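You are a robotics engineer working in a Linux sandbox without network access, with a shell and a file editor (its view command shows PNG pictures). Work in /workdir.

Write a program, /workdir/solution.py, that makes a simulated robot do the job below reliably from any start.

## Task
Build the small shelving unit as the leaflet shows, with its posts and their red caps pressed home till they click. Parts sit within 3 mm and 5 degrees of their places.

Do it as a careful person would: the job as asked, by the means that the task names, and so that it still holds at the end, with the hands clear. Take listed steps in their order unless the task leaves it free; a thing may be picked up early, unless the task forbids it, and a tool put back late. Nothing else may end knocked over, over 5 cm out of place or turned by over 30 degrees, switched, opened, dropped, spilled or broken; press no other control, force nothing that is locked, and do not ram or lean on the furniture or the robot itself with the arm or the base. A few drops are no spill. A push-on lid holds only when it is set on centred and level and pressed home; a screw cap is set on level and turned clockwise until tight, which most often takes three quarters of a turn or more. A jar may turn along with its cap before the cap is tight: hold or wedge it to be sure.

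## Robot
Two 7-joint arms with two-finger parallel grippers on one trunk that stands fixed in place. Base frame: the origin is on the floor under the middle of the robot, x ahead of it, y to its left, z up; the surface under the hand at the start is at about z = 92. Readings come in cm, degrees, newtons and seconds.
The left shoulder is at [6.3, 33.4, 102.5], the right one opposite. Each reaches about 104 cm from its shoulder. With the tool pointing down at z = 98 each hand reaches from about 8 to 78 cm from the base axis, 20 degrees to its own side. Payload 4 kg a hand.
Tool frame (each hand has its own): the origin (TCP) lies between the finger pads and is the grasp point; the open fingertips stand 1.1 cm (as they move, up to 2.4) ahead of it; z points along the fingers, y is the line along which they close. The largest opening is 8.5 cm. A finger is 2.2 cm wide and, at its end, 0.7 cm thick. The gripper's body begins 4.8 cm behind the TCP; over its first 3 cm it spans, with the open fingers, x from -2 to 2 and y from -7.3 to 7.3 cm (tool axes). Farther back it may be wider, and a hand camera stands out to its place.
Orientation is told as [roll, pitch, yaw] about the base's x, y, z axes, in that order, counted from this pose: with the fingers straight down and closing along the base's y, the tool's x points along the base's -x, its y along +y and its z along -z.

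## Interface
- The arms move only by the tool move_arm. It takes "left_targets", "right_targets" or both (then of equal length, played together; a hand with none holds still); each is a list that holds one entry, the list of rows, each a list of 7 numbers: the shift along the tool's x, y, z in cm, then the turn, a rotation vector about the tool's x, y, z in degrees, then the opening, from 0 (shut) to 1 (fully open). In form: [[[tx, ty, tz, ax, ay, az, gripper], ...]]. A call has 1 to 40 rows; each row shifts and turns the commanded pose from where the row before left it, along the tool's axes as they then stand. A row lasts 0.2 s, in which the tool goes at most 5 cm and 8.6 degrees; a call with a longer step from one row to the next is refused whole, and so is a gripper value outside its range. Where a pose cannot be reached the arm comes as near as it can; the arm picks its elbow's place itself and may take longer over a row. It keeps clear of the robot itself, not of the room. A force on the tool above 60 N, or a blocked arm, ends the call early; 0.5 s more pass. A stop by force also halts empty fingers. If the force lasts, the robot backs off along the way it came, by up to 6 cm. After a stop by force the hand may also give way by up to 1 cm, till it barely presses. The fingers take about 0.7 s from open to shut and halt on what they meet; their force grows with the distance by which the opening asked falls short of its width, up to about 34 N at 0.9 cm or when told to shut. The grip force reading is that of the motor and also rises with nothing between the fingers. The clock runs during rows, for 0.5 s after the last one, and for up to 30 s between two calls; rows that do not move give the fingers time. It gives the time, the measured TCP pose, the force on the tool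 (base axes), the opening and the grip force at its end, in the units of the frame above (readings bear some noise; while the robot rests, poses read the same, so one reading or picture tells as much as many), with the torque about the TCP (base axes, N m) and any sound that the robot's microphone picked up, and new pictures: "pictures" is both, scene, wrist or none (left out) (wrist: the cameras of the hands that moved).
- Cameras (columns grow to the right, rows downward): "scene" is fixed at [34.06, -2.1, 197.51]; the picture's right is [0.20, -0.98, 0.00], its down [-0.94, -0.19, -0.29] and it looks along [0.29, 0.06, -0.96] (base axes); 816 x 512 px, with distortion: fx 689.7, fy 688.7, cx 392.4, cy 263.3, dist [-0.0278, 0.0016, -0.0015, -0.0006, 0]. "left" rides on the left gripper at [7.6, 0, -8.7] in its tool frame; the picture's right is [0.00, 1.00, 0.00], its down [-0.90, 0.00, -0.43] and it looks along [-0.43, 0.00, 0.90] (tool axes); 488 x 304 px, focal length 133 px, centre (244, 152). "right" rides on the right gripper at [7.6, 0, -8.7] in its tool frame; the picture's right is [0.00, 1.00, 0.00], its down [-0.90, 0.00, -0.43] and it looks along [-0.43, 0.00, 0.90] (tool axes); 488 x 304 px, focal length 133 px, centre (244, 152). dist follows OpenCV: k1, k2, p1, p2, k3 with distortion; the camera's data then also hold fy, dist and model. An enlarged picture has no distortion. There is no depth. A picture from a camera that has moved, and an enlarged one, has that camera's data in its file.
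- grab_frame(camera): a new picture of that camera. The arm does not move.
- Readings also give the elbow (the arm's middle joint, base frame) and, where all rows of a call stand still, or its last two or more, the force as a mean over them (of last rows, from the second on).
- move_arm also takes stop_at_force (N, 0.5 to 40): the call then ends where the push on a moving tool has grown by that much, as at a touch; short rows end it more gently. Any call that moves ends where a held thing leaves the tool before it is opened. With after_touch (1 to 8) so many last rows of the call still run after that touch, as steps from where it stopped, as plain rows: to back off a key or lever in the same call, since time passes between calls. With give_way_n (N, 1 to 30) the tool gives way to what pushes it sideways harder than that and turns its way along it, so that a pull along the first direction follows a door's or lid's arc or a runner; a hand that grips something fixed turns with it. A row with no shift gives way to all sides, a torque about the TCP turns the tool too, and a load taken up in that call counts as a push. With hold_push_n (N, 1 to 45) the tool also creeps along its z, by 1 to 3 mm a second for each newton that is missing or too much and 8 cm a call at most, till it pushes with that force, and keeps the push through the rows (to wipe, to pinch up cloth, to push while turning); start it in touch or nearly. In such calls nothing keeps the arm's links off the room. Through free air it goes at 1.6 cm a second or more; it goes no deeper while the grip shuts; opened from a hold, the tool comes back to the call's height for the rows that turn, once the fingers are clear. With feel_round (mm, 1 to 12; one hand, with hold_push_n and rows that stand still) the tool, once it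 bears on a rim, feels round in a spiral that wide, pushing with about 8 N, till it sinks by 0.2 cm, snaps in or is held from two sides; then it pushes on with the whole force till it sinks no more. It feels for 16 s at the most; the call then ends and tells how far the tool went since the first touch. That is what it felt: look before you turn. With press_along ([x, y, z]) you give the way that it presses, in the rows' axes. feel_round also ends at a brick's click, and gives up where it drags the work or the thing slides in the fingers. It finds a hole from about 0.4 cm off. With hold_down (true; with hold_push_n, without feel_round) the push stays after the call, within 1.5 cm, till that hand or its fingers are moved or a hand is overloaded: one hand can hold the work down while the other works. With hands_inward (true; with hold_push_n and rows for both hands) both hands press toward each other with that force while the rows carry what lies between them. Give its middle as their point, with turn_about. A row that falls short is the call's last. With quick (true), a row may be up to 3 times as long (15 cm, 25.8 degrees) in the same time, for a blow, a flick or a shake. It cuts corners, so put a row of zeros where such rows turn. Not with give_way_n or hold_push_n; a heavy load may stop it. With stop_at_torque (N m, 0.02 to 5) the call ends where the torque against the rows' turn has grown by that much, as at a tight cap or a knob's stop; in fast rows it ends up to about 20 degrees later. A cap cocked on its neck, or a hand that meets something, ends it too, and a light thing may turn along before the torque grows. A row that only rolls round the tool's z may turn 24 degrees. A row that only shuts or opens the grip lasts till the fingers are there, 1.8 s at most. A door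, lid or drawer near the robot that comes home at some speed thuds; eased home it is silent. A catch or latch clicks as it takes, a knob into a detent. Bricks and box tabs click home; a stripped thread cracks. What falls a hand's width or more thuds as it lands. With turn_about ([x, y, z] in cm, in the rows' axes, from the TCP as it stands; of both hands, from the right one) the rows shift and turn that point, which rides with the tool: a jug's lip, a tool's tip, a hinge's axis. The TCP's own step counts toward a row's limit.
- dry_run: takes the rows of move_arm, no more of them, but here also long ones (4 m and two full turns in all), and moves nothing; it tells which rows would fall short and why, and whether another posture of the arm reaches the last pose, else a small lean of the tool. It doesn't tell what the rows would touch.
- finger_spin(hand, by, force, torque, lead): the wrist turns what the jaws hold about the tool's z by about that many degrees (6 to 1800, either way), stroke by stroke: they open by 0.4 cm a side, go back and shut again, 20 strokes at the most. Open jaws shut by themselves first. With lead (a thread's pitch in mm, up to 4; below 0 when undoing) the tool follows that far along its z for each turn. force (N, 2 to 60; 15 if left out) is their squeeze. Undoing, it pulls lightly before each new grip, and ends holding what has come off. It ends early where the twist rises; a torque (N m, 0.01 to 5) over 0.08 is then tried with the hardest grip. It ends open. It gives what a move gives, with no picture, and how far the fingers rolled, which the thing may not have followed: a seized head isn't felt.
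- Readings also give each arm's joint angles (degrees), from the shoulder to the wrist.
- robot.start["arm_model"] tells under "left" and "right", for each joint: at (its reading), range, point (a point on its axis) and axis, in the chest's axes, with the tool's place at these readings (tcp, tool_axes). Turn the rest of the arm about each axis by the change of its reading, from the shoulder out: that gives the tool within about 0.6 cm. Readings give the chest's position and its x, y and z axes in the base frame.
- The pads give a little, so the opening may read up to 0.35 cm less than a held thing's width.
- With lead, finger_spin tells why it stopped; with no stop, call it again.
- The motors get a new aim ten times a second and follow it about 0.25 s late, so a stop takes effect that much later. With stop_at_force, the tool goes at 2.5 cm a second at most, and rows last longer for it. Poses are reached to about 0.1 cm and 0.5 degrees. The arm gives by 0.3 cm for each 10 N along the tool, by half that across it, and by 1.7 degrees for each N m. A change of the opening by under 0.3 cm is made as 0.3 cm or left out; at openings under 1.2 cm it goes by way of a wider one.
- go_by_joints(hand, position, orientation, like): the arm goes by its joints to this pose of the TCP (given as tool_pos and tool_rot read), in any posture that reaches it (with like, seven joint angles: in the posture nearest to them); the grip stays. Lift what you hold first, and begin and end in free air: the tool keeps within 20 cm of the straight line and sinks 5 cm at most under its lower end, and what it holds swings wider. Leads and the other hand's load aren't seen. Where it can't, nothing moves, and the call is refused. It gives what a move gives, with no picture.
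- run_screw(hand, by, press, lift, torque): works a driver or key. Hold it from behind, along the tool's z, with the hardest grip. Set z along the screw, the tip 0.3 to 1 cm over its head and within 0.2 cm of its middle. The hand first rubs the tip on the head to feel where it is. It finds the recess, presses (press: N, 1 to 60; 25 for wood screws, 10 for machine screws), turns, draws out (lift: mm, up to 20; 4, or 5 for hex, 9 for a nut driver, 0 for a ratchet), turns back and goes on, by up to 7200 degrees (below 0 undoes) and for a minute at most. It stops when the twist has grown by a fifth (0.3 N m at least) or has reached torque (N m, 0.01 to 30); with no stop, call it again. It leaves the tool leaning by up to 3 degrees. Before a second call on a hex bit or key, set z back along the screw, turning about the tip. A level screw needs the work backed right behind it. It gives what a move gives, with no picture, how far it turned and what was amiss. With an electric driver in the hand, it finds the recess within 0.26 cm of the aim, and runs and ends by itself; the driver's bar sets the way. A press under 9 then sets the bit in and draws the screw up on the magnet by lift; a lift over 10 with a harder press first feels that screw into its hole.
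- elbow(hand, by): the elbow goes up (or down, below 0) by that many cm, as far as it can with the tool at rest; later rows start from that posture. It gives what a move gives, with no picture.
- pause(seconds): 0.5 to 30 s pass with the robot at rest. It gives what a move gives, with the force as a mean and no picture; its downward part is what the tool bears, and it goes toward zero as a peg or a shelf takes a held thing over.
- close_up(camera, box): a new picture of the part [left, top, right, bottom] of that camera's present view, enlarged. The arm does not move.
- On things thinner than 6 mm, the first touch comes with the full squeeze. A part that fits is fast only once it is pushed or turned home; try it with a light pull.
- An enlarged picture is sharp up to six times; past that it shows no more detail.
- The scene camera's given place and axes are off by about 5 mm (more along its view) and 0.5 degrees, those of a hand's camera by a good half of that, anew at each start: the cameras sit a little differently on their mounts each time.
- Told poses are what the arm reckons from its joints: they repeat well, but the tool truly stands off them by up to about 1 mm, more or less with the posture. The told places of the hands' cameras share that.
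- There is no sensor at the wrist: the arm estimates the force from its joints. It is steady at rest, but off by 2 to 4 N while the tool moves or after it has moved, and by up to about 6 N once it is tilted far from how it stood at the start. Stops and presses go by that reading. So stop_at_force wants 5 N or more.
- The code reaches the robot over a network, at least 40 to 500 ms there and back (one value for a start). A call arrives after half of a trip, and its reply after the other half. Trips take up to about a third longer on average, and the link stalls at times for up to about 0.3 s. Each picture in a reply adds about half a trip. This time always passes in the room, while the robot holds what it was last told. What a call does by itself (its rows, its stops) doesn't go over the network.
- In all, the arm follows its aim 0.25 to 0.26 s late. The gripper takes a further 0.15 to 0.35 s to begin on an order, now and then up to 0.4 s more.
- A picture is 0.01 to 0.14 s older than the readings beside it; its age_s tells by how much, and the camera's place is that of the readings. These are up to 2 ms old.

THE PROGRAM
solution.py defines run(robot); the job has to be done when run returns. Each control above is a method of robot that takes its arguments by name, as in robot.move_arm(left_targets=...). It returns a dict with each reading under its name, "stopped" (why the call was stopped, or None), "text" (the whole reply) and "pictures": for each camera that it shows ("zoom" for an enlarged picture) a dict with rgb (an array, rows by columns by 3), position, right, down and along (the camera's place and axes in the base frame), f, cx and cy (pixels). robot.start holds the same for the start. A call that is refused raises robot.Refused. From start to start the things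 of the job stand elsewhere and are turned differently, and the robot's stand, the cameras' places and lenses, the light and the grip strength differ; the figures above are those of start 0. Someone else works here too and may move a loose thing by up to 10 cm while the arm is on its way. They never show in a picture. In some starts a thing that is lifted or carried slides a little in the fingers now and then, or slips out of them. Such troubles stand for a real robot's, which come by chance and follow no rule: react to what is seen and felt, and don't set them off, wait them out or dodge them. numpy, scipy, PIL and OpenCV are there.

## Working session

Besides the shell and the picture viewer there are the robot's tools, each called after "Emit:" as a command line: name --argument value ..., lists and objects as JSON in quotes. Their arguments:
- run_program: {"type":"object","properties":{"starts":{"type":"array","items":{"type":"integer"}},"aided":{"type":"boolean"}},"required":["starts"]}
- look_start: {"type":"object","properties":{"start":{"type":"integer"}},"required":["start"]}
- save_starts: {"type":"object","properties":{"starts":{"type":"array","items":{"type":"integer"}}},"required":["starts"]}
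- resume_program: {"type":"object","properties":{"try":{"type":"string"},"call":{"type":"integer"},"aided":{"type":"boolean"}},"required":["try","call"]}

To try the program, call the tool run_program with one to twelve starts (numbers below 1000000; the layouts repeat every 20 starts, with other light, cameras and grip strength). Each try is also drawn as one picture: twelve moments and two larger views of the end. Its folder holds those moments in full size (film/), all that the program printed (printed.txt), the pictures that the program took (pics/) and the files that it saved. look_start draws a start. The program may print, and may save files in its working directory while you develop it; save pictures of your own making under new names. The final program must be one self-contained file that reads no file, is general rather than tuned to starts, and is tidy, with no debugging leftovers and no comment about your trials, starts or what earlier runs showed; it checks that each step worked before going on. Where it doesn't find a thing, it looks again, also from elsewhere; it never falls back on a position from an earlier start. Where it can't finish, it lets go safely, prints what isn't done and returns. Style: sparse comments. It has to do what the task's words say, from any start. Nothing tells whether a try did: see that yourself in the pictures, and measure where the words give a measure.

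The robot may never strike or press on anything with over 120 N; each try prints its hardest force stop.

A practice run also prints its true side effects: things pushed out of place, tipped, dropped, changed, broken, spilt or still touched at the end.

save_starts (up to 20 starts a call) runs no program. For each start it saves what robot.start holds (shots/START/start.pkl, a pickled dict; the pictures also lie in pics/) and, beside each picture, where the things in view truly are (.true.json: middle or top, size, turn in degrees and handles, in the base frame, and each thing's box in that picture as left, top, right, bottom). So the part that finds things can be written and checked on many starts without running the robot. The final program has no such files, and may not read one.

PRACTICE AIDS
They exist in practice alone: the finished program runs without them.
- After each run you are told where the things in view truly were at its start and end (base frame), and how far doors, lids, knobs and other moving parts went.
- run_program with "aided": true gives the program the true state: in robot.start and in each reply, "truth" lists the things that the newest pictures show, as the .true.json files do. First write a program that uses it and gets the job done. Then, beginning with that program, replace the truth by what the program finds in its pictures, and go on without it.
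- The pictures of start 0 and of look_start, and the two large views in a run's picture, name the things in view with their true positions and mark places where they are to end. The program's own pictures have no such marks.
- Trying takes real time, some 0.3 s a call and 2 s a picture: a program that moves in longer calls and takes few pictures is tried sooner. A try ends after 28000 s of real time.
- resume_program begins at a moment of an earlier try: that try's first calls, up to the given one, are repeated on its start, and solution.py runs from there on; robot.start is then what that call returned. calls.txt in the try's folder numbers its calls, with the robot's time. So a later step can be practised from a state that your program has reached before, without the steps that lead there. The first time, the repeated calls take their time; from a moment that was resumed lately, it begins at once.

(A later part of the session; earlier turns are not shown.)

View /workdir/pics/ov0.png

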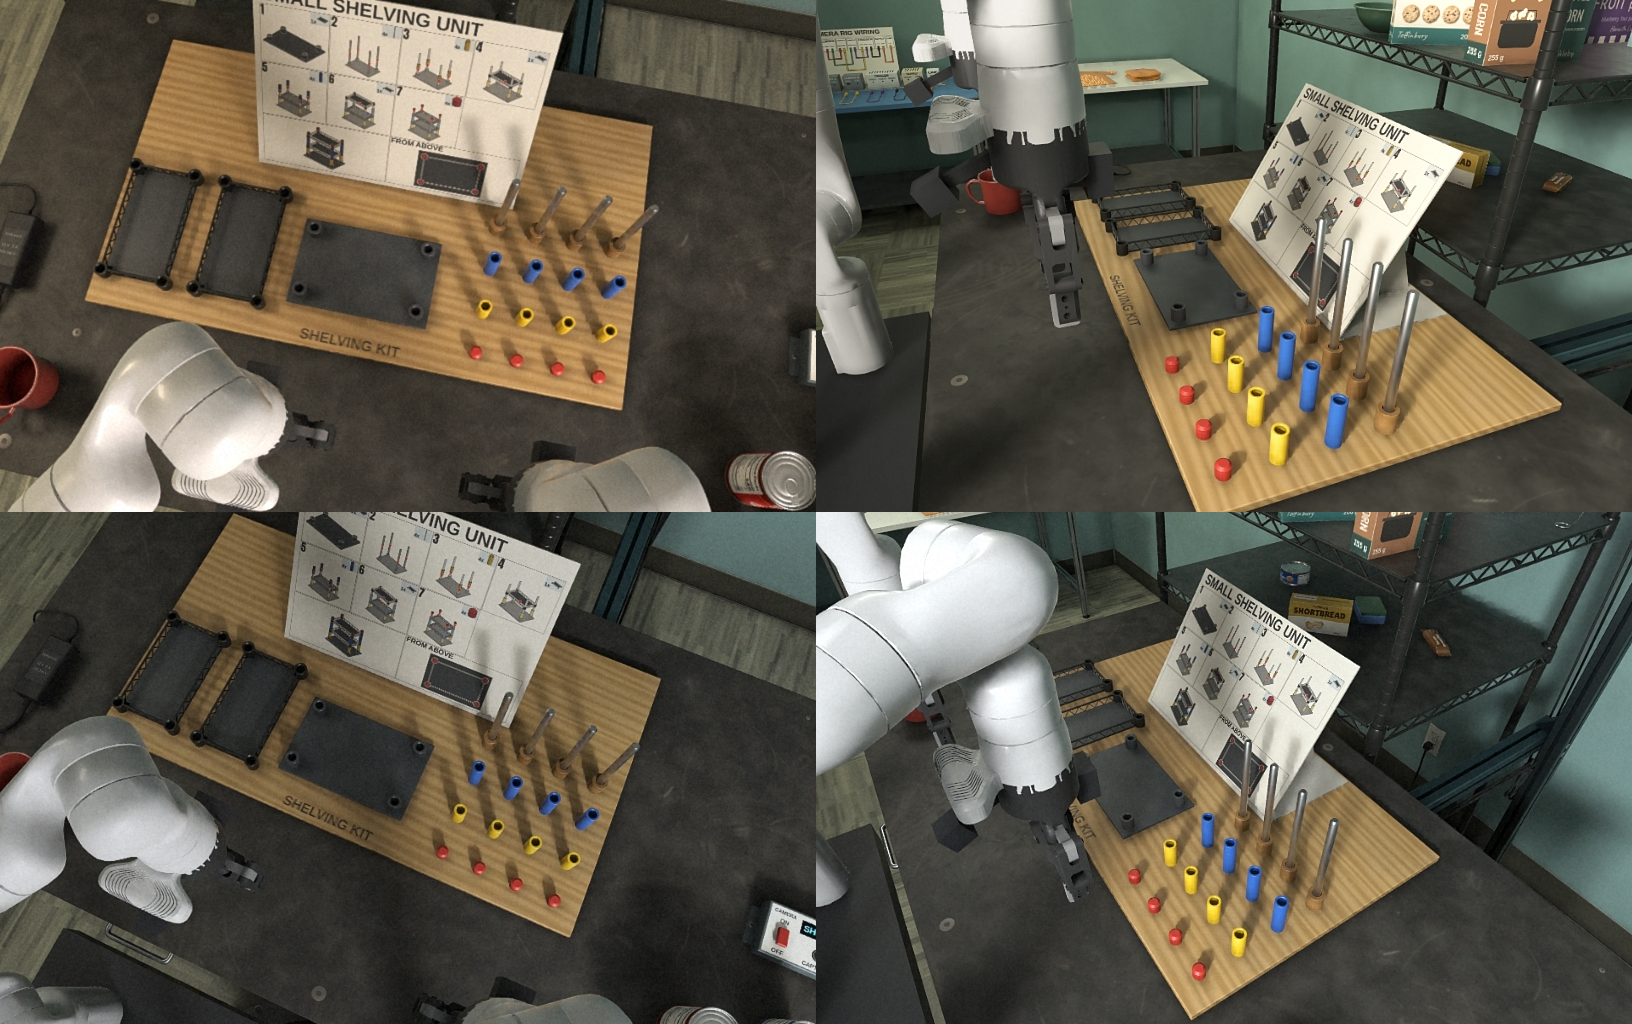

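View /workdir/pics/ov1.png

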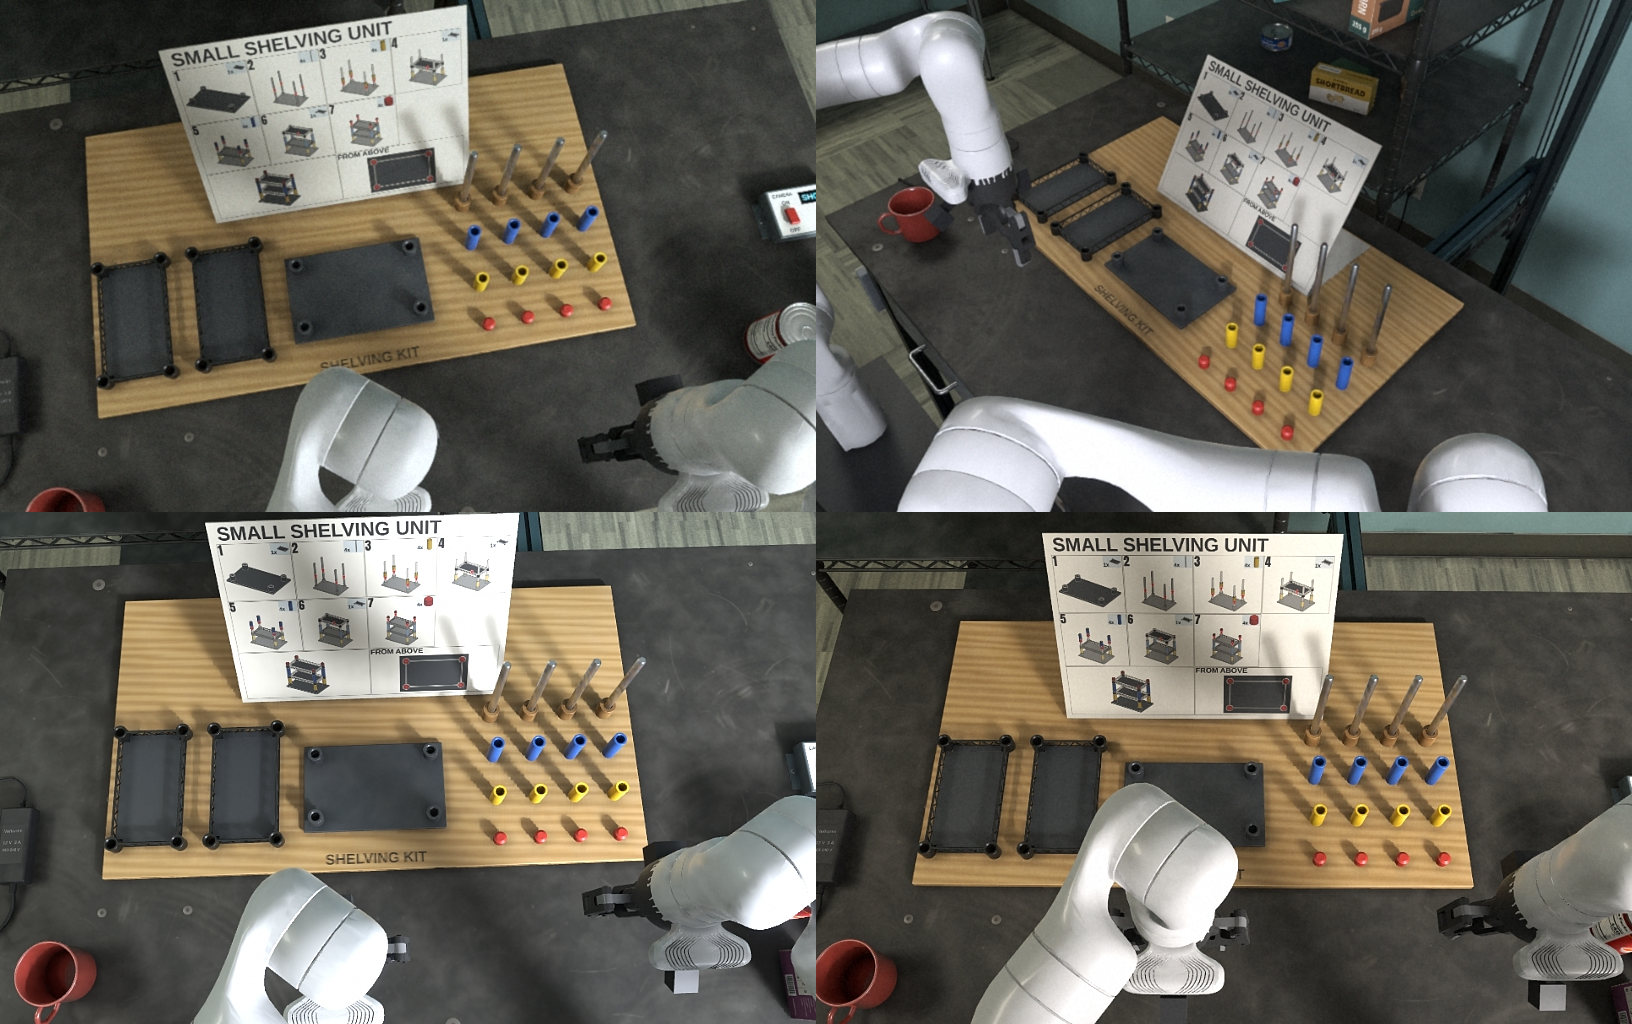

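View /workdir/pics/ov2.png

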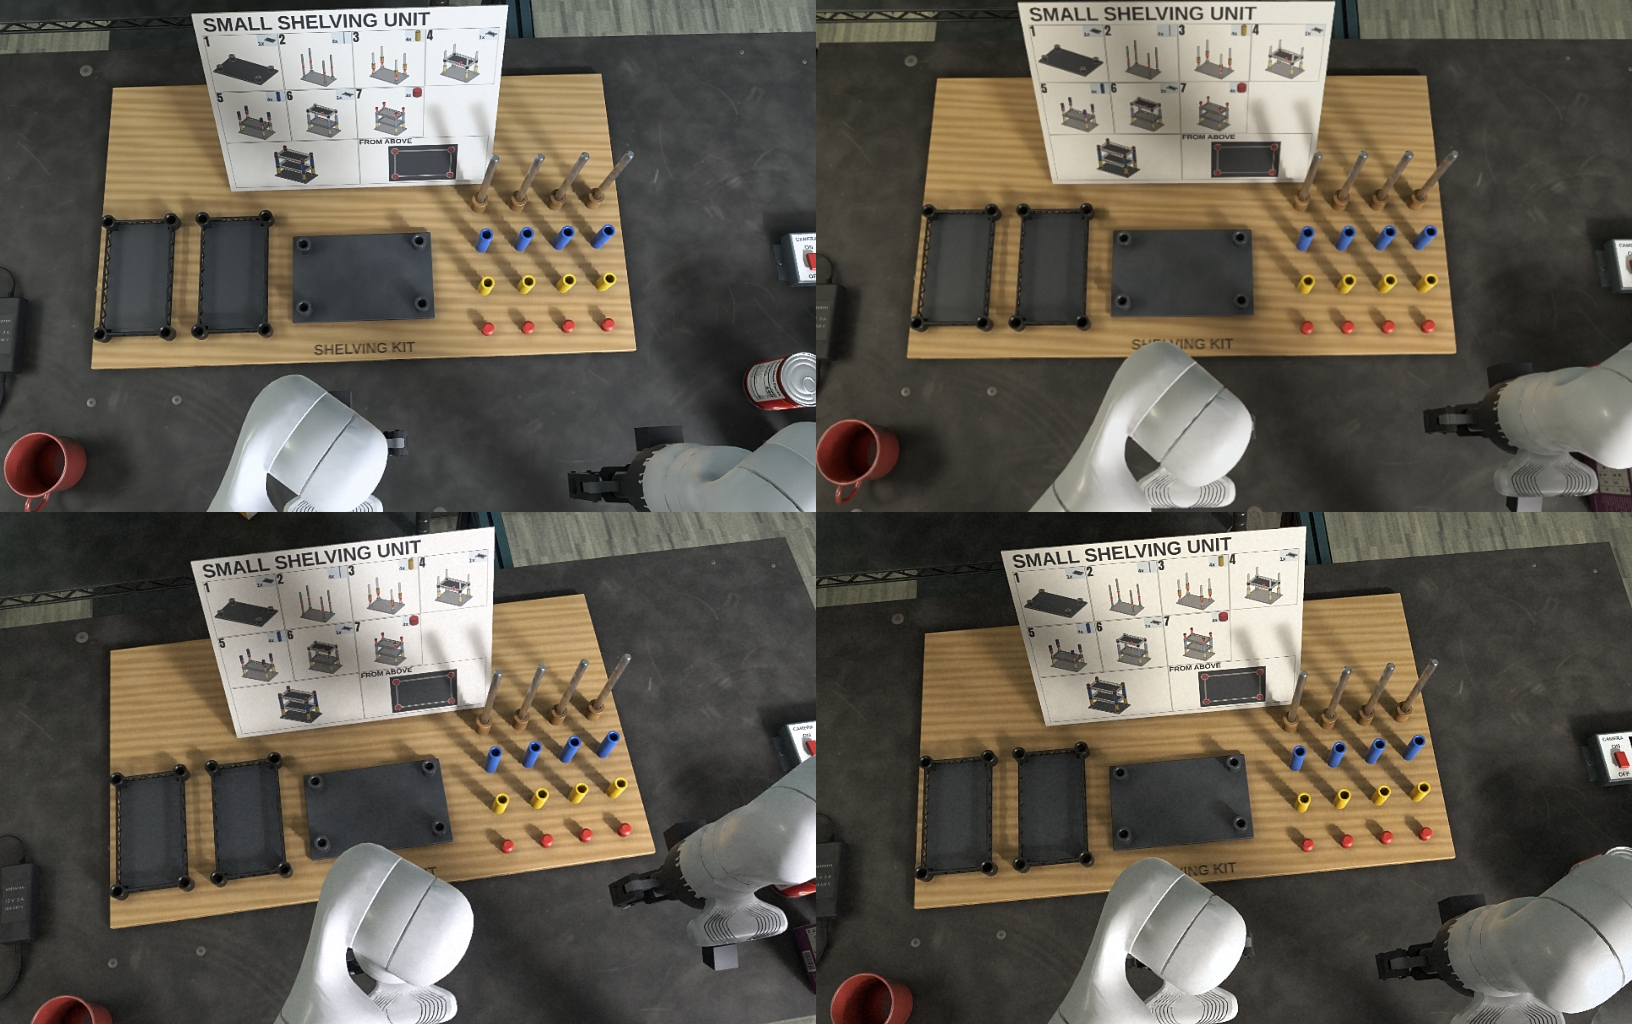

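View /workdir/pics/ov3.png

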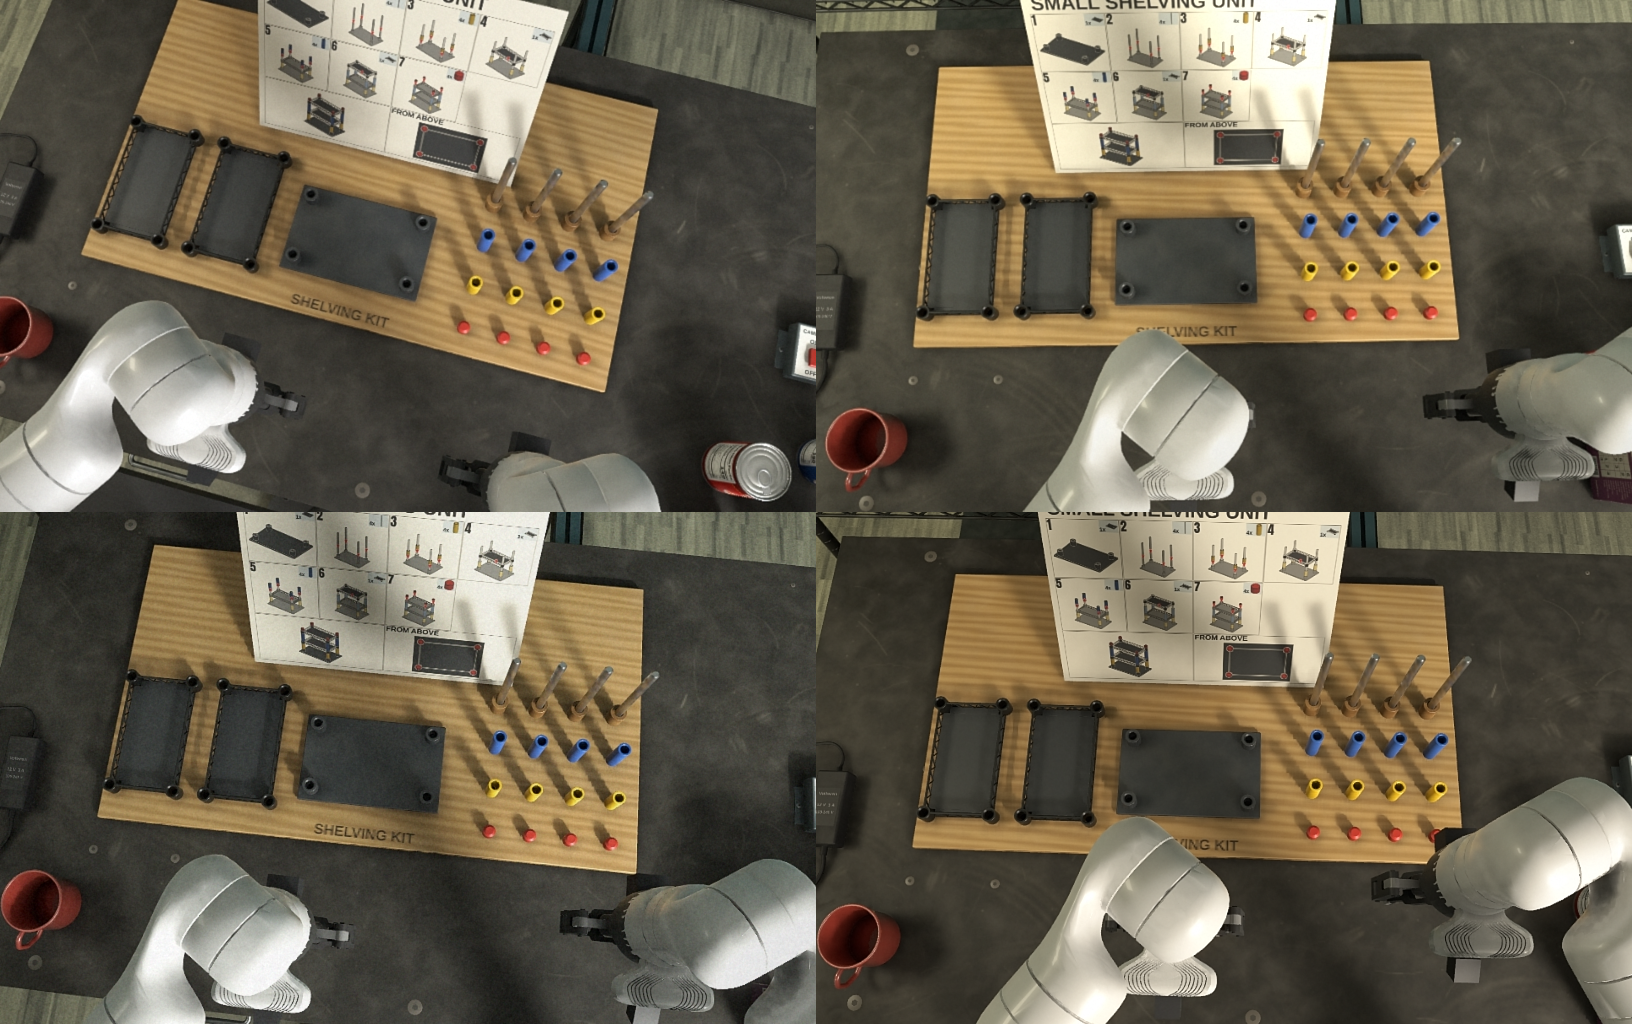

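View /workdir/pics/ov4.png

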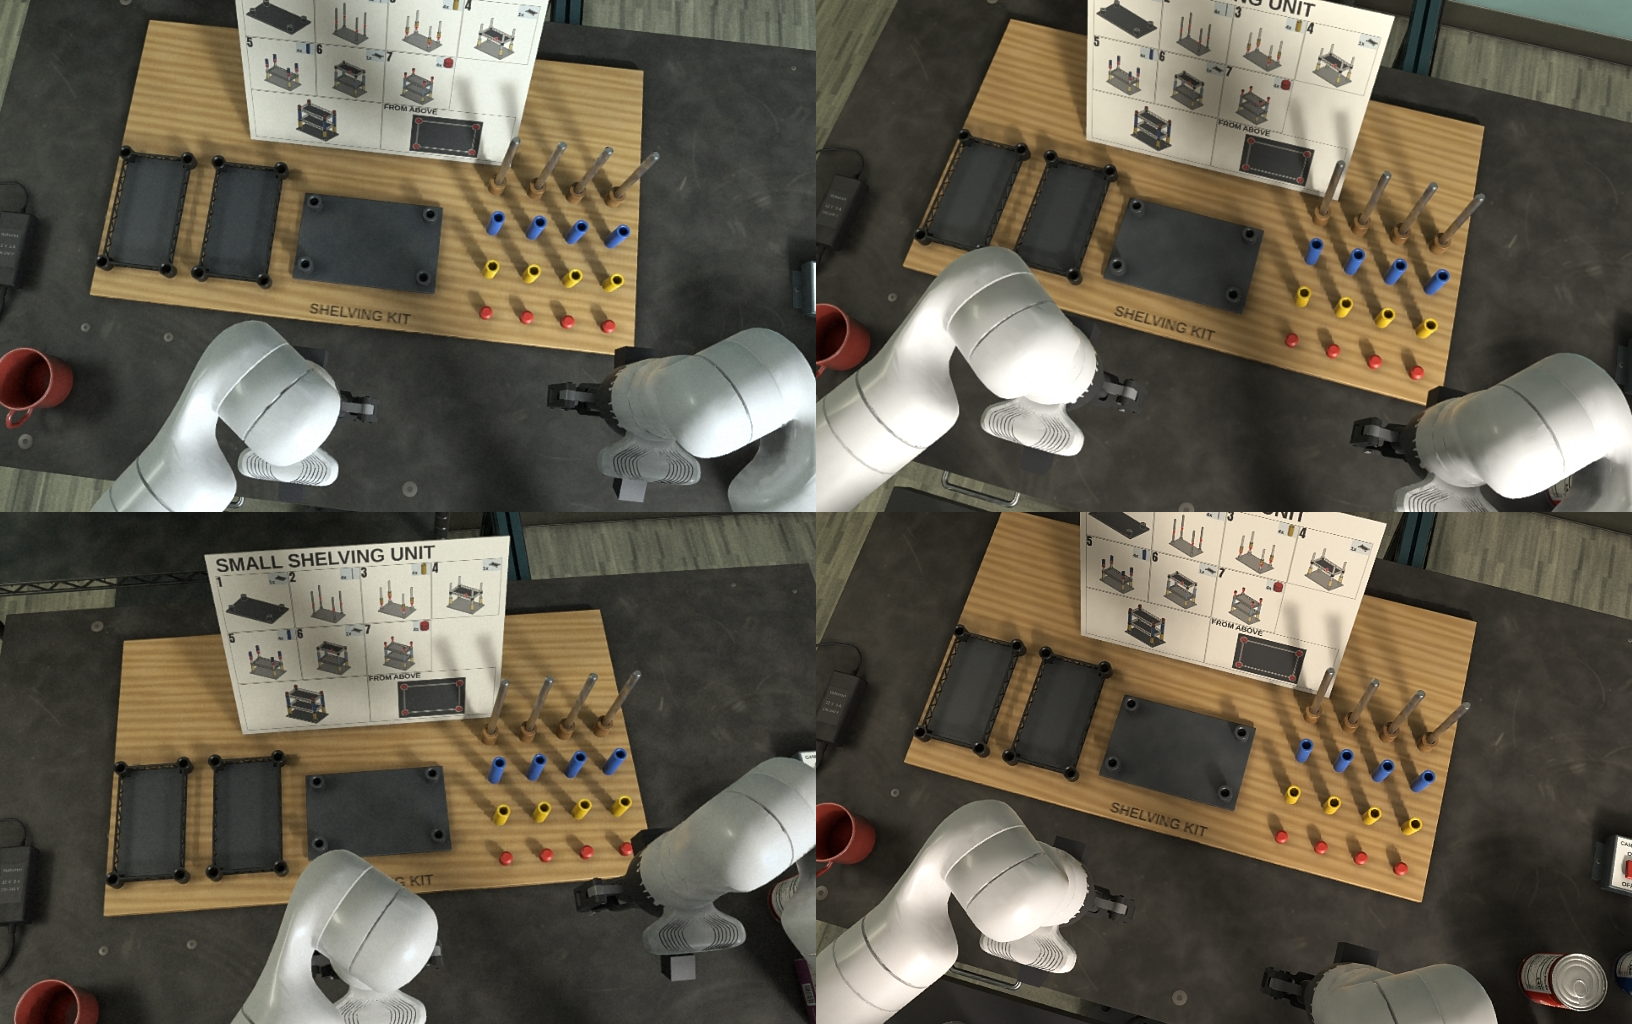

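```bash
cd /workdir; python3 -c "
import pickle, json, numpy as np
for i in range(20):
    s=pickle.load(open(f'shots/{i}/start.pkl','rb'))
    T={}
    for c in ['scene','left','right']:
        for t in json.load(open(f'shots/{i}/pics/000_{c}.true.json'))['things']:
            T[(t['name'],tuple(t['centre']))]=t
    p=s['pictures']['scene']
    print(i,s['left_tool_pos'],s['right_tool_pos'],s['left_tool_rot'],'cam',p['position'],p['f'],s['chest position'], s['pictures']['left']['f'],s['pictures']['right']['f'])
    for n in sorted(set(k[0] for k in T)):
        L=[t for k,t in T.items() if k[0]==n]
        print('   ',n,L[0]['size'],[ (*t['centre'],t['yaw']) for t in L])
"
```

```text
0 [35.75, 11.67, 120.17] [33.83, -16.37, 121.46] [0.0, 0.0, -0.1] cam [ 34.06  -2.1  197.51] 689.7 [0.0, 0.02, 102.5] 133.2 133.2
    basket shelf [20.2, 12.1, 2.2] [(63.0, 28.1, 94.3, 0.0), (63.0, 43.1, 94.3, 0.0)]
    long spacer [2.0, 1.9, 6.5] [(66.5, -11.0, 96.4, -90.0), (66.5, -17.2, 96.4, -90.0), (66.5, -23.4, 96.4, -90.0), (66.5, -29.6, 96.4, -90.0)]
    post cap [1.9, 1.9, 1.8] [(53.0, -11.0, 94.1, -90.0), (53.0, -17.2, 94.1, -90.0)]
    short spacer [2.0, 1.9, 4.5] [(59.5, -11.0, 95.4, -90.0), (59.5, -17.2, 95.4, -90.0), (59.5, -23.4, 95.4, -90.0), (59.5, -29.6, 95.4, -90.0)]
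    steel post [1.2, 1.2, 19.0] [(73.5, -11.0, 102.7, -90.0), (73.5, -17.2, 102.7, -90.0), (73.5, -23.4, 102.7, -90.0), (73.5, -29.6, 102.7, -90.0)]
1 [35.72, 11.54, 116.77] [39.15, -24.16, 116.84] [0.0, 0.2, 0.0] cam [ 35.61 -70.77 143.84] 584.6 [0.0, 0.01, 102.47] 133.2 133.2
    basket shelf [20.2, 12.1, 2.2] [(63.0, 28.1, 94.3, 0.0), (63.0, 43.1, 94.3, 0.0)]
    long spacer [2.0, 1.9, 6.5] [(66.5, -11.0, 96.4, -90.0), (66.5, -17.2, 96.4, -90.0), (66.5, -23.4, 96.4, -90.0), (66.5, -29.6, 96.4, -90.0)]
    post cap [1.9, 1.9, 1.8] [(53.0, -11.0, 94.1, -90.0), (53.0, -17.2, 94.1, -90.0)]
    short spacer [2.0, 1.9, 4.5] [(59.5, -11.0, 95.4, -90.0), (59.5, -17.2, 95.4, -90.0), (59.5, -23.4, 95.4, -90.0), (59.5, -29.6, 95.4, -90.0)]
    steel post [1.2, 1.2, 19.0] [(73.5, -11.0, 102.7, -90.0), (73.5, -17.2, 102.7, -90.0), (73.5, -23.4, 102.7, -90.0), (73.5, -29.6, 102.7, -90.0)]
2 [35.38, 12.77, 118.86] [30.62, -21.85, 123.77] [0.1, 0.1, 0.0] cam [ 31.08 -12.04 195.99] 658.8 [-0.03, 0.0, 102.47] 133.2 133.2
    basket shelf [20.2, 12.1, 2.2] [(63.0, 28.1, 94.3, 0.0), (63.0, 43.1, 94.3, 0.0)]
    long spacer [2.0, 1.9, 6.5] [(66.5, -11.0, 96.4, -90.0), (66.5, -17.2, 96.4, -90.0), (66.5, -23.4, 96.4, -90.0), (66.5, -29.6, 96.4, -90.0)]
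    post cap [1.9, 1.9, 1.8] [(53.0, -11.0, 94.1, -90.0), (53.0, -17.2, 94.1, -90.0)]
    short spacer [2.0, 1.9, 4.5] [(59.5, -11.0, 95.4, -90.0), (59.5, -17.2, 95.4, -90.0), (59.5, -23.4, 95.4, -90.0), (59.5, -29.6, 95.4, -90.0)]
    steel post [1.2, 1.2, 19.0] [(73.5, -11.0, 102.7, -90.0), (73.5, -17.2, 102.7, -90.0), (73.5, -23.4, 102.7, -90.0), (73.5, -29.6, 102.7, -90.0)]
3 [35.82, 11.2, 116.8] [41.17, -20.65, 116.79] [0.0, 0.1, -0.1] cam [ 34.17 -59.24 163.83] 549.0 [0.01, 0.0, 102.47] 133.2 133.2
    basket shelf [20.2, 12.1, 2.2] [(63.0, 28.1, 94.3, 0.0), (63.0, 43.1, 94.3, 0.0)]
    long spacer [2.0, 1.9, 6.5] [(66.5, -11.0, 96.4, -90.0), (66.5, -17.2, 96.4, -90.0), (66.5, -23.4, 96.4, -90.0), (66.5, -29.6, 96.4, -90.0)]
    post cap [1.9, 1.9, 1.8] [(53.0, -11.0, 94.1, -90.0), (53.0, -17.2, 94.1, -90.0)]
    short spacer [2.0, 1.9, 4.5] [(59.5, -11.0, 95.4, -90.0), (59.5, -17.2, 95.4, -90.0), (59.5, -23.4, 95.4, -90.0), (59.5, -29.6, 95.4, -90.0)]
    steel post [1.2, 1.2, 19.0] [(73.5, -11.0, 102.7, -90.0), (73.5, -17.2, 102.7, -90.0), (73.5, -23.4, 102.7, -90.0), (73.5, -29.6, 102.7, -90.0)]
4 [36.52, 8.89, 116.76] [32.25, -19.29, 122.04] [0.0, 0.0, -0.1] cam [ 33.29   7.05 198.6 ] 689.7 [-0.01, 0.0, 102.49] 133.2 133.2
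    basket shelf [20.2, 12.1, 2.2] [(63.0, 28.1, 94.3, 0.0), (63.0, 43.1, 94.3, 0.0)]
    long spacer [2.0, 1.9, 6.5] [(66.5, -11.0, 96.4, -90.0), (66.5, -17.2, 96.4, -90.0), (66.5, -23.4, 96.4, -90.0), (66.5, -29.6, 96.4, -90.0)]
    post cap [1.9, 1.9, 1.8] [(53.0, -11.0, 94.1, -90.0), (53.0, -17.2, 94.1, -90.0)]
    short spacer [2.0, 1.9, 4.5] [(59.5, -11.0, 95.4, -90.0), (59.5, -17.2, 95.4, -90.0), (59.5, -23.4, 95.4, -90.0), (59.5, -29.6, 95.4, -90.0)]
    steel post [1.2, 1.2, 19.0] [(73.5, -11.0, 102.7, -90.0), (73.5, -17.2, 102.7, -90.0), (73.5, -23.4, 102.7, -90.0), (73.5, -29.6, 102.7, -90.0)]
5 [35.26, 13.15, 116.8] [28.1, -60.18, 118.96] [0.0, -0.1, -0.1] cam [  5.08 -60.8  187.87] 689.7 [0.01, -0.0, 102.5] 133.2 133.2
    basket shelf [20.2, 12.1, 2.2] [(63.0, 28.1, 94.3, 0.0), (63.0, 43.1, 94.3, 0.0)]
    long spacer [2.0, 1.9, 6.5] [(66.5, -11.0, 96.4, -90.0), (66.5, -17.2, 96.4, -90.0), (66.5, -23.4, 96.4, -90.0), (66.5, -29.6, 96.4, -90.0)]
    post cap [1.9, 1.9, 1.8] [(53.0, -11.0, 94.1, -90.0), (53.0, -17.2, 94.1, -90.0)]
    short spacer [2.0, 1.9, 4.5] [(59.5, -11.0, 95.4, -90.0), (59.5, -17.2, 95.4, -90.0), (59.5, -23.4, 95.4, -90.0), (59.5, -29.6, 95.4, -90.0)]
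    steel post [1.2, 1.2, 19.0] [(73.5, -11.0, 102.7, -90.0), (73.5, -17.2, 102.7, -90.0), (73.5, -23.4, 102.7, -90.0), (73.5, -29.6, 102.7, -90.0)]
6 [35.83, 11.47, 116.74] [39.94, -22.67, 116.77] [0.0, 0.1, -0.1] cam [ 32.94   5.78 197.68] 689.7 [-0.01, 0.02, 102.5] 133.2 133.2
    basket shelf [20.2, 12.1, 2.2] [(63.0, 28.1, 94.3, 0.0), (63.0, 43.1, 94.3, 0.0)]
    long spacer [2.0, 1.9, 6.5] [(66.5, -11.0, 96.4, -90.0), (66.5, -17.2, 96.4, -90.0), (66.5, -23.4, 96.4, -90.0), (66.5, -29.6, 96.4, -90.0)]
    post cap [1.9, 1.9, 1.8] [(53.0, -11.0, 94.1, -90.0), (53.0, -17.2, 94.1, -90.0)]
    short spacer [2.0, 1.9, 4.5] [(59.5, -11.0, 95.4, -90.0), (59.5, -17.2, 95.4, -90.0), (59.5, -23.4, 95.4, -90.0), (59.5, -29.6, 95.4, -90.0)]
    steel post [1.2, 1.2, 19.0] [(73.5, -11.0, 102.7, -90.0), (73.5, -17.2, 102.7, -90.0), (73.5, -23.4, 102.7, -90.0), (73.5, -29.6, 102.7, -90.0)]
7 [36.62, 8.61, 116.81] [37.76, -26.16, 116.82] [0.0, 0.0, 0.0] cam [ 22.15   5.17 194.03] 689.7 [-0.01, -0.01, 102.49] 133.2 133.2
    basket shelf [20.2, 12.1, 2.2] [(63.0, 28.1, 94.3, 0.0), (63.0, 43.1, 94.3, 0.0)]
    long spacer [2.0, 1.9, 6.5] [(66.5, -11.0, 96.4, -90.0), (66.5, -17.2, 96.4, -90.0), (66.5, -23.4, 96.4, -90.0), (66.5, -29.6, 96.4, -90.0)]
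    post cap [1.9, 1.9, 1.8] [(53.0, -11.0, 94.1, -90.0), (53.0, -17.2, 94.1, -90.0)]
    short spacer [2.0, 1.9, 4.5] [(59.5, -11.0, 95.4, -90.0), (59.5, -17.2, 95.4, -90.0), (59.5, -23.4, 95.4, -90.0), (59.5, -29.6, 95.4, -90.0)]
    steel post [1.2, 1.2, 19.0] [(73.5, -11.0, 102.7, -90.0), (73.5, -17.2, 102.7, -90.0), (73.5, -23.4, 102.7, -90.0), (73.5, -29.6, 102.7, -90.0)]
8 [36.26, 10.08, 116.83] [31.42, -20.72, 122.34] [0.0, 0.0, 0.0] cam [ 35.63   4.5  199.31] 689.7 [0.01, 0.02, 102.48] 133.2 133.2
    basket shelf [20.2, 12.1, 2.2] [(63.0, 28.1, 94.3, 0.0), (63.0, 43.1, 94.3, 0.0)]
    long spacer [2.0, 1.9, 6.5] [(66.5, -11.0, 96.4, -90.0), (66.5, -17.2, 96.4, -90.0), (66.5, -23.4, 96.4, -90.0), (66.5, -29.6, 96.4, -90.0)]
    post cap [1.9, 1.9, 1.8] [(53.0, -11.0, 94.1, -90.0), (53.0, -17.2, 94.1, -90.0)]
    short spacer [2.0, 1.9, 4.5] [(59.5, -11.0, 95.4, -90.0), (59.5, -17.2, 95.4, -90.0), (59.5, -23.4, 95.4, -90.0), (59.5, -29.6, 95.4, -90.0)]
    steel post [1.2, 1.2, 19.0] [(73.5, -11.0, 102.7, -90.0), (73.5, -17.2, 102.7, -90.0), (73.5, -23.4, 102.7, -90.0), (73.5, -29.6, 102.7, -90.0)]
9 [37.01, 6.64, 116.83] [37.42, -26.7, 116.8] [0.0, 0.0, 0.0] cam [ 33.57   4.69 197.79] 689.7 [-0.0, 0.0, 102.48] 133.2 133.2
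    basket shelf [20.2, 12.1, 2.2] [(63.0, 28.1, 94.3, 0.0), (63.0, 43.1, 94.3, 0.0)]
    long spacer [2.0, 1.9, 6.5] [(66.5, -11.0, 96.4, -90.0), (66.5, -17.2, 96.4, -90.0), (66.5, -23.4, 96.4, -90.0), (66.5, -29.6, 96.4, -90.0)]
    post cap [1.9, 1.9, 1.8] [(53.0, -11.0, 94.1, -90.0), (53.0, -17.2, 94.1, -90.0)]
    short spacer [2.0, 1.9, 4.5] [(59.5, -11.0, 95.4, -90.0), (59.5, -17.2, 95.4, -90.0), (59.5, -23.4, 95.4, -90.0), (59.5, -29.6, 95.4, -90.0)]
    steel post [1.2, 1.2, 19.0] [(73.5, -11.0, 102.7, -90.0), (73.5, -17.2, 102.7, -90.0), (73.5, -23.4, 102.7, -90.0), (73.5, -29.6, 102.7, -90.0)]
10 [36.56, 8.93, 119.21] [39.68, -23.34, 116.84] [0.0, 0.0, 0.0] cam [ 29.03   9.93 196.62] 689.7 [0.0, -0.01, 102.48] 133.2 133.2
    basket shelf [20.2, 12.1, 2.2] [(63.0, 28.1, 94.3, 0.0), (63.0, 43.1, 94.3, 0.0)]
    long spacer [2.0, 1.9, 6.5] [(66.5, -11.0, 96.4, -90.0), (66.5, -17.2, 96.4, -90.0), (66.5, -23.4, 96.4, -90.0), (66.5, -29.6, 96.4, -90.0)]
    post cap [1.9, 1.9, 1.8] [(53.0, -11.0, 94.1, -90.0), (53.0, -17.2, 94.1, -90.0)]
    short spacer [2.0, 1.9, 4.5] [(59.5, -11.0, 95.4, -90.0), (59.5, -17.2, 95.4, -90.0), (59.5, -23.4, 95.4, -90.0), (59.5, -29.6, 95.4, -90.0)]
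    steel post [1.2, 1.2, 19.0] [(73.5, -11.0, 102.7, -90.0), (73.5, -17.2, 102.7, -90.0), (73.5, -23.4, 102.7, -90.0), (73.5, -29.6, 102.7, -90.0)]
11 [36.73, 8.16, 116.81] [32.91, -18.28, 123.61] [0.0, 0.0, 0.0] cam [ 31.07   5.98 197.76] 689.7 [-0.0, -0.02, 102.48] 133.2 133.2
    basket shelf [20.2, 12.1, 2.2] [(63.0, 28.1, 94.3, 0.0), (63.0, 43.1, 94.3, 0.0)]
    long spacer [2.0, 1.9, 6.5] [(66.5, -11.0, 96.4, -90.0), (66.5, -17.2, 96.4, -90.0), (66.5, -23.4, 96.4, -90.0), (66.5, -29.6, 96.4, -90.0)]
    post cap [1.9, 1.9, 1.8] [(53.0, -11.0, 94.1, -90.0), (53.0, -17.2, 94.1, -90.0)]
    short spacer [2.0, 1.9, 4.5] [(59.5, -11.0, 95.4, -90.0), (59.5, -17.2, 95.4, -90.0), (59.5, -23.4, 95.4, -90.0), (59.5, -29.6, 95.4, -90.0)]
    steel post [1.2, 1.2, 19.0] [(73.5, -11.0, 102.7, -90.0), (73.5, -17.2, 102.7, -90.0), (73.5, -23.4, 102.7, -90.0), (73.5, -29.6, 102.7, -90.0)]
12 [35.34, 12.82, 116.76] [33.25, -17.57, 119.33] [0.0, 0.1, -0.1] cam [ 35.96  -4.44 197.82] 689.7 [0.02, 0.01, 102.48] 133.2 133.2
    basket shelf [20.2, 12.1, 2.2] [(63.0, 28.1, 94.3, 0.0), (63.0, 43.1, 94.3, 0.0)]
    long spacer [2.0, 1.9, 6.5] [(66.5, -11.0, 96.4, -90.0), (66.5, -17.2, 96.4, -90.0), (66.5, -23.4, 96.4, -90.0), (66.5, -29.6, 96.4, -90.0)]
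    post cap [1.9, 1.9, 1.8] [(53.0, -11.0, 94.1, -90.0), (53.0, -17.2, 94.1, -90.0)]
    short spacer [2.0, 1.9, 4.5] [(59.5, -11.0, 95.4, -90.0), (59.5, -17.2, 95.4, -90.0), (59.5, -23.4, 95.4, -90.0), (59.5, -29.6, 95.4, -90.0)]
    steel post [1.2, 1.2, 19.0] [(73.5, -11.0, 102.7, -90.0), (73.5, -17.2, 102.7, -90.0), (73.5, -23.4, 102.7, -90.0), (73.5, -29.6, 102.7, -90.0)]
13 [36.88, 7.35, 120.04] [37.63, -26.38, 116.81] [-0.1, -0.1, -0.1] cam [ 34.28   5.09 197.99] 689.7 [0.0, -0.02, 102.49] 133.2 133.2
    basket shelf [20.2, 12.1, 2.2] [(63.0, 28.1, 94.3, 0.0), (63.0, 43.1, 94.3, 0.0)]
    long spacer [2.0, 1.9, 6.5] [(66.5, -11.0, 96.4, -90.0), (66.5, -17.2, 96.4, -90.0), (66.5, -23.4, 96.4, -90.0), (66.5, -29.6, 96.4, -90.0)]
    post cap [1.9, 1.9, 1.8] [(53.0, -11.0, 94.1, -90.0), (53.0, -17.2, 94.1, -90.0)]
    short spacer [2.0, 1.9, 4.5] [(59.5, -11.0, 95.4, -90.0), (59.5, -17.2, 95.4, -90.0), (59.5, -23.4, 95.4, -90.0), (59.5, -29.6, 95.4, -90.0)]
    steel post [1.2, 1.2, 19.0] [(73.5, -11.0, 102.7, -90.0), (73.5, -17.2, 102.7, -90.0), (73.5, -23.4, 102.7, -90.0), (73.5, -29.6, 102.7, -90.0)]
14 [35.24, 13.18, 116.8] [39.24, -24.04, 116.82] [0.0, 0.0, 0.0] cam [ 35.09   0.91 197.89] 689.7 [0.01, 0.01, 102.46] 133.2 133.2
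    basket shelf [20.2, 12.1, 2.2] [(63.0, 28.1, 94.3, 0.0), (63.0, 43.1, 94.3, 0.0)]
    long spacer [2.0, 1.9, 6.5] [(66.5, -11.0, 96.4, -90.0), (66.5, -17.2, 96.4, -90.0), (66.5, -23.4, 96.4, -90.0), (66.5, -29.6, 96.4, -90.0)]
    post cap [1.9, 1.9, 1.8] [(53.0, -11.0, 94.1, -90.0), (53.0, -17.2, 94.1, -90.0)]
    short spacer [2.0, 1.9, 4.5] [(59.5, -11.0, 95.4, -90.0), (59.5, -17.2, 95.4, -90.0), (59.5, -23.4, 95.4, -90.0), (59.5, -29.6, 95.4, -90.0)]
    steel post [1.2, 1.2, 19.0] [(73.5, -11.0, 102.7, -90.0), (73.5, -17.2, 102.7, -90.0), (73.5, -23.4, 102.7, -90.0), (73.5, -29.6, 102.7, -90.0)]
15 [36.82, 7.7, 116.83] [40.93, -20.87, 116.81] [0.0, 0.0, 0.0] cam [ 30.39   3.49 196.84] 689.7 [-0.01, -0.0, 102.49] 133.2 133.2
    basket shelf [20.2, 12.1, 2.2] [(63.0, 28.1, 94.3, 0.0), (63.0, 43.1, 94.3, 0.0)]
    long spacer [2.0, 1.9, 6.5] [(66.5, -11.0, 96.4, -90.0), (66.5, -17.2, 96.4, -90.0), (66.5, -23.4, 96.4, -90.0), (66.5, -29.6, 96.4, -90.0)]
    post cap [1.9, 1.9, 1.8] [(53.0, -11.0, 94.1, -90.0), (53.0, -17.2, 94.1, -90.0)]
    short spacer [2.0, 1.9, 4.5] [(59.5, -11.0, 95.4, -90.0), (59.5, -17.2, 95.4, -90.0), (59.5, -23.4, 95.4, -90.0), (59.5, -29.6, 95.4, -90.0)]
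    steel post [1.2, 1.2, 19.0] [(73.5, -11.0, 102.7, -90.0), (73.5, -17.2, 102.7, -90.0), (73.5, -23.4, 102.7, -90.0), (73.5, -29.6, 102.7, -90.0)]
16 [36.2, 10.24, 116.82] [39.93, -22.82, 116.78] [0.0, -0.1, 0.0] cam [ 35.16   0.53 197.86] 689.7 [0.0, -0.01, 102.48] 133.2 133.2
    basket shelf [20.2, 12.1, 2.2] [(63.0, 28.1, 94.3, 0.0), (63.0, 43.1, 94.3, 0.0)]
    long spacer [2.0, 1.9, 6.5] [(66.5, -11.0, 96.4, -90.0), (66.5, -17.2, 96.4, -90.0), (66.5, -23.4, 96.4, -90.0), (66.5, -29.6, 96.4, -90.0)]
    post cap [1.9, 1.9, 1.8] [(53.0, -11.0, 94.1, -90.0), (53.0, -17.2, 94.1, -90.0)]
    short spacer [2.0, 1.9, 4.5] [(59.5, -11.0, 95.4, -90.0), (59.5, -17.2, 95.4, -90.0), (59.5, -23.4, 95.4, -90.0), (59.5, -29.6, 95.4, -90.0)]
    steel post [1.2, 1.2, 19.0] [(73.5, -11.0, 102.7, -90.0), (73.5, -17.2, 102.7, -90.0), (73.5, -23.4, 102.7, -90.0), (73.5, -29.6, 102.7, -90.0)]
17 [35.88, 11.33, 116.82] [38.44, -25.18, 116.83] [0.0, 0.0, 0.0] cam [ 28.08  -5.96 194.92] 689.7 [0.01, -0.01, 102.5] 133.2 133.2
    basket shelf [20.2, 12.1, 2.2] [(63.0, 28.1, 94.3, 0.0), (63.0, 43.1, 94.3, 0.0)]
    long spacer [2.0, 1.9, 6.5] [(66.5, -11.0, 96.4, -90.0), (66.5, -17.2, 96.4, -90.0), (66.5, -23.4, 96.4, -90.0), (66.5, -29.6, 96.4, -90.0)]
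    post cap [1.9, 1.9, 1.8] [(53.0, -11.0, 94.1, -90.0), (53.0, -17.2, 94.1, -90.0)]
    short spacer [2.0, 1.9, 4.5] [(59.5, -11.0, 95.4, -90.0), (59.5, -17.2, 95.4, -90.0), (59.5, -23.4, 95.4, -90.0), (59.5, -29.6, 95.4, -90.0)]
    steel post [1.2, 1.2, 19.0] [(73.5, -11.0, 102.7, -90.0), (73.5, -17.2, 102.7, -90.0), (73.5, -23.4, 102.7, -90.0), (73.5, -29.6, 102.7, -90.0)]
18 [36.43, 9.46, 116.77] [41.19, -20.43, 116.81] [-0.1, 0.0, -0.1] cam [ 27.78   7.78 196.2 ] 689.7 [-0.02, 0.0, 102.47] 133.2 133.2
    basket shelf [20.2, 12.1, 2.2] [(63.0, 28.1, 94.3, 0.0), (63.0, 43.1, 94.3, 0.0)]
    long spacer [2.0, 1.9, 6.5] [(66.5, -11.0, 96.4, -90.0), (66.5, -17.2, 96.4, -90.0), (66.5, -23.4, 96.4, -90.0), (66.5, -29.6, 96.4, -90.0)]
    post cap [1.9, 1.9, 1.8] [(53.0, -11.0, 94.1, -90.0), (53.0, -17.2, 94.1, -90.0)]
    short spacer [2.0, 1.9, 4.5] [(59.5, -11.0, 95.4, -90.0), (59.5, -17.2, 95.4, -90.0), (59.5, -23.4, 95.4, -90.0), (59.5, -29.6, 95.4, -90.0)]
    steel post [1.2, 1.2, 19.0] [(73.5, -11.0, 102.7, -90.0), (73.5, -17.2, 102.7, -90.0), (73.5, -23.4, 102.7, -90.0), (73.5, -29.6, 102.7, -90.0)]
19 [35.71, 11.65, 116.78] [32.84, -18.33, 122.5] [0.0, 0.1, 0.0] cam [ 35.2   -4.94 197.48] 689.7 [-0.0, -0.01, 102.48] 133.2 133.2
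    basket shelf [20.2, 12.1, 2.2] [(63.0, 28.1, 94.3, 0.0), (63.0, 43.1, 94.3, 0.0)]
    long spacer [2.0, 1.9, 6.5] [(66.5, -11.0, 96.4, -90.0), (66.5, -17.2, 96.4, -90.0), (66.5, -23.4, 96.4, -90.0), (66.5, -29.6, 96.4, -90.0)]
    post cap [1.9, 1.9, 1.8] [(53.0, -11.0, 94.1, -90.0), (53.0, -17.2, 94.1, -90.0)]
    short spacer [2.0, 1.9, 4.5] [(59.5, -11.0, 95.4, -90.0), (59.5, -17.2, 95.4, -90.0), (59.5, -23.4, 95.4, -90.0), (59.5, -29.6, 95.4, -90.0)]
    steel post [1.2, 1.2, 19.0] [(73.5, -11.0, 102.7, -90.0), (73.5, -17.2, 102.7, -90.0), (73.5, -23.4, 102.7, -90.0), (73.5, -29.6, 102.7, -90.0)]
```

```bash
cd /workdir; mkdir -p dev; cat > dev/lib0.py <<'EOF'
import numpy as np, pickle, time
from scipy.spatial.transform import Rotation as Rot
DOWN = np.diag([-1.0, 1.0, -1.0])
def rmat(rpy):
    return Rot.from_euler('xyz', rpy, degrees=True).as_matrix() @ DOWN
class Arm:
    def __init__(s, robot, name, st):
        s.r, s.n = robot, name
        s.p = np.array(st[name+'_tool_pos']); s.R = rmat(st[name+'_tool_rot']); s.g = 1.0
    def rows(s, p, R, g, step=4.0, ang=8.0):
        d = np.asarray(p, float) - s.p
        rv = Rot.from_matrix(s.R.T @ R).as_rotvec(degrees=True)
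        n = int(max(1, np.ceil(np.linalg.norm(d)/step), np.ceil(np.linalg.norm(rv)/ang)))
        out = []; Rc = s.R
        for i in range(n):
            out.append([*map(float, Rc.T @ d / n), *map(float, rv / n), float(g)])
            Rc = Rc @ Rot.from_rotvec(rv / n, degrees=True).as_matrix()
        return out
    def go(s, p, R=None, g=None, step=4.0, extra=0, **kw):
        R = s.R if R is None else R
        g = s.g if g is None else g
        rows = s.rows(p, R, g, step) + [[0,0,0,0,0,0,g]]*extra
        kw.setdefault('pictures', 'none')
        o = s.r.move_arm(**{s.n+'_targets': [rows]}, **kw)
        s.p = np.array(p, float); s.R = R; s.g = g
        print(s.n, 'go', np.round(p,2), '->', o[s.n+'_tool_pos'], o[s.n+'_tool_rot'], o[s.n+'_contact_force'], o[s.n+'_grip_width'], o['stopped'], 't', o['time'])
        if o['stopped']:
            print(o['text'])
            s.p = np.array(o[s.n+'_tool_pos']); s.R = rmat(o[s.n+'_tool_rot'])
        return o
    def dry(s, p, R):
        o = s.r.dry_run(**{s.n+'_targets': [s.rows(p, R, s.g, 400, 400)]})
        print('dry', s.n, p, o['text'])
        return o
EOF
cat dev/lib0.py > solution.py; cat >> solution.py <<'EOF'
def run(robot):
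    st = robot.start
    for box in ([200,0,520,200],[290,215,460,345],[100,195,300,360],[470,135,660,340]):
        o = robot.close_up(camera='scene', box=box)
        z = o['pictures']['zoom']
        print({k:(v.shape if k=='rgb' else v) for k,v in z.items()})
    print(o['text']); print(o.keys())
    R = Arm(robot,'right',st); L = Arm(robot,'left',st)
    for p in ([73.5,-29.6,111],[73.5,-29.6,118],[73.5,-11,111],[73.5,-11,120],[68,17,120],[68,17,110],[58,17,120], [63,43,96]):
        R.dry(p, rmat([0,0,0]))
    for p in ([63,43,96],[63,28,96],[63,8,120],[73.5,-11,115],[73.5,-29,115]):
        L.dry(p, rmat([0,0,0]))
    o=L.go([60,36,110], rmat([0,0,0]), pictures='wrist')
    print(o['text'])
    robot.close_up(camera='left', box=[144,60,344,240])
    o=L.go([58,28,101], rmat([0,0,0]), pictures='wrist')
    robot.close_up(camera='left', box=[144,60,344,240])
    o=L.go([50,28,118], rmat([0,0,0]))
    o=R.go([50,-15,120], rmat([0,0,0]))
    o=R.go([52,-17,105], rmat([0,0,0]), pictures='wrist')
    robot.close_up(camera='right', box=[144,60,344,240])
    o=R.go([52,0,110], rmat([0,0,0]))
    o=R.go([58,0,100], rmat([0,0,0]), pictures='wrist')
    robot.close_up(camera='right', box=[144,60,344,240])
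EOF
```

```text
(no output)
```

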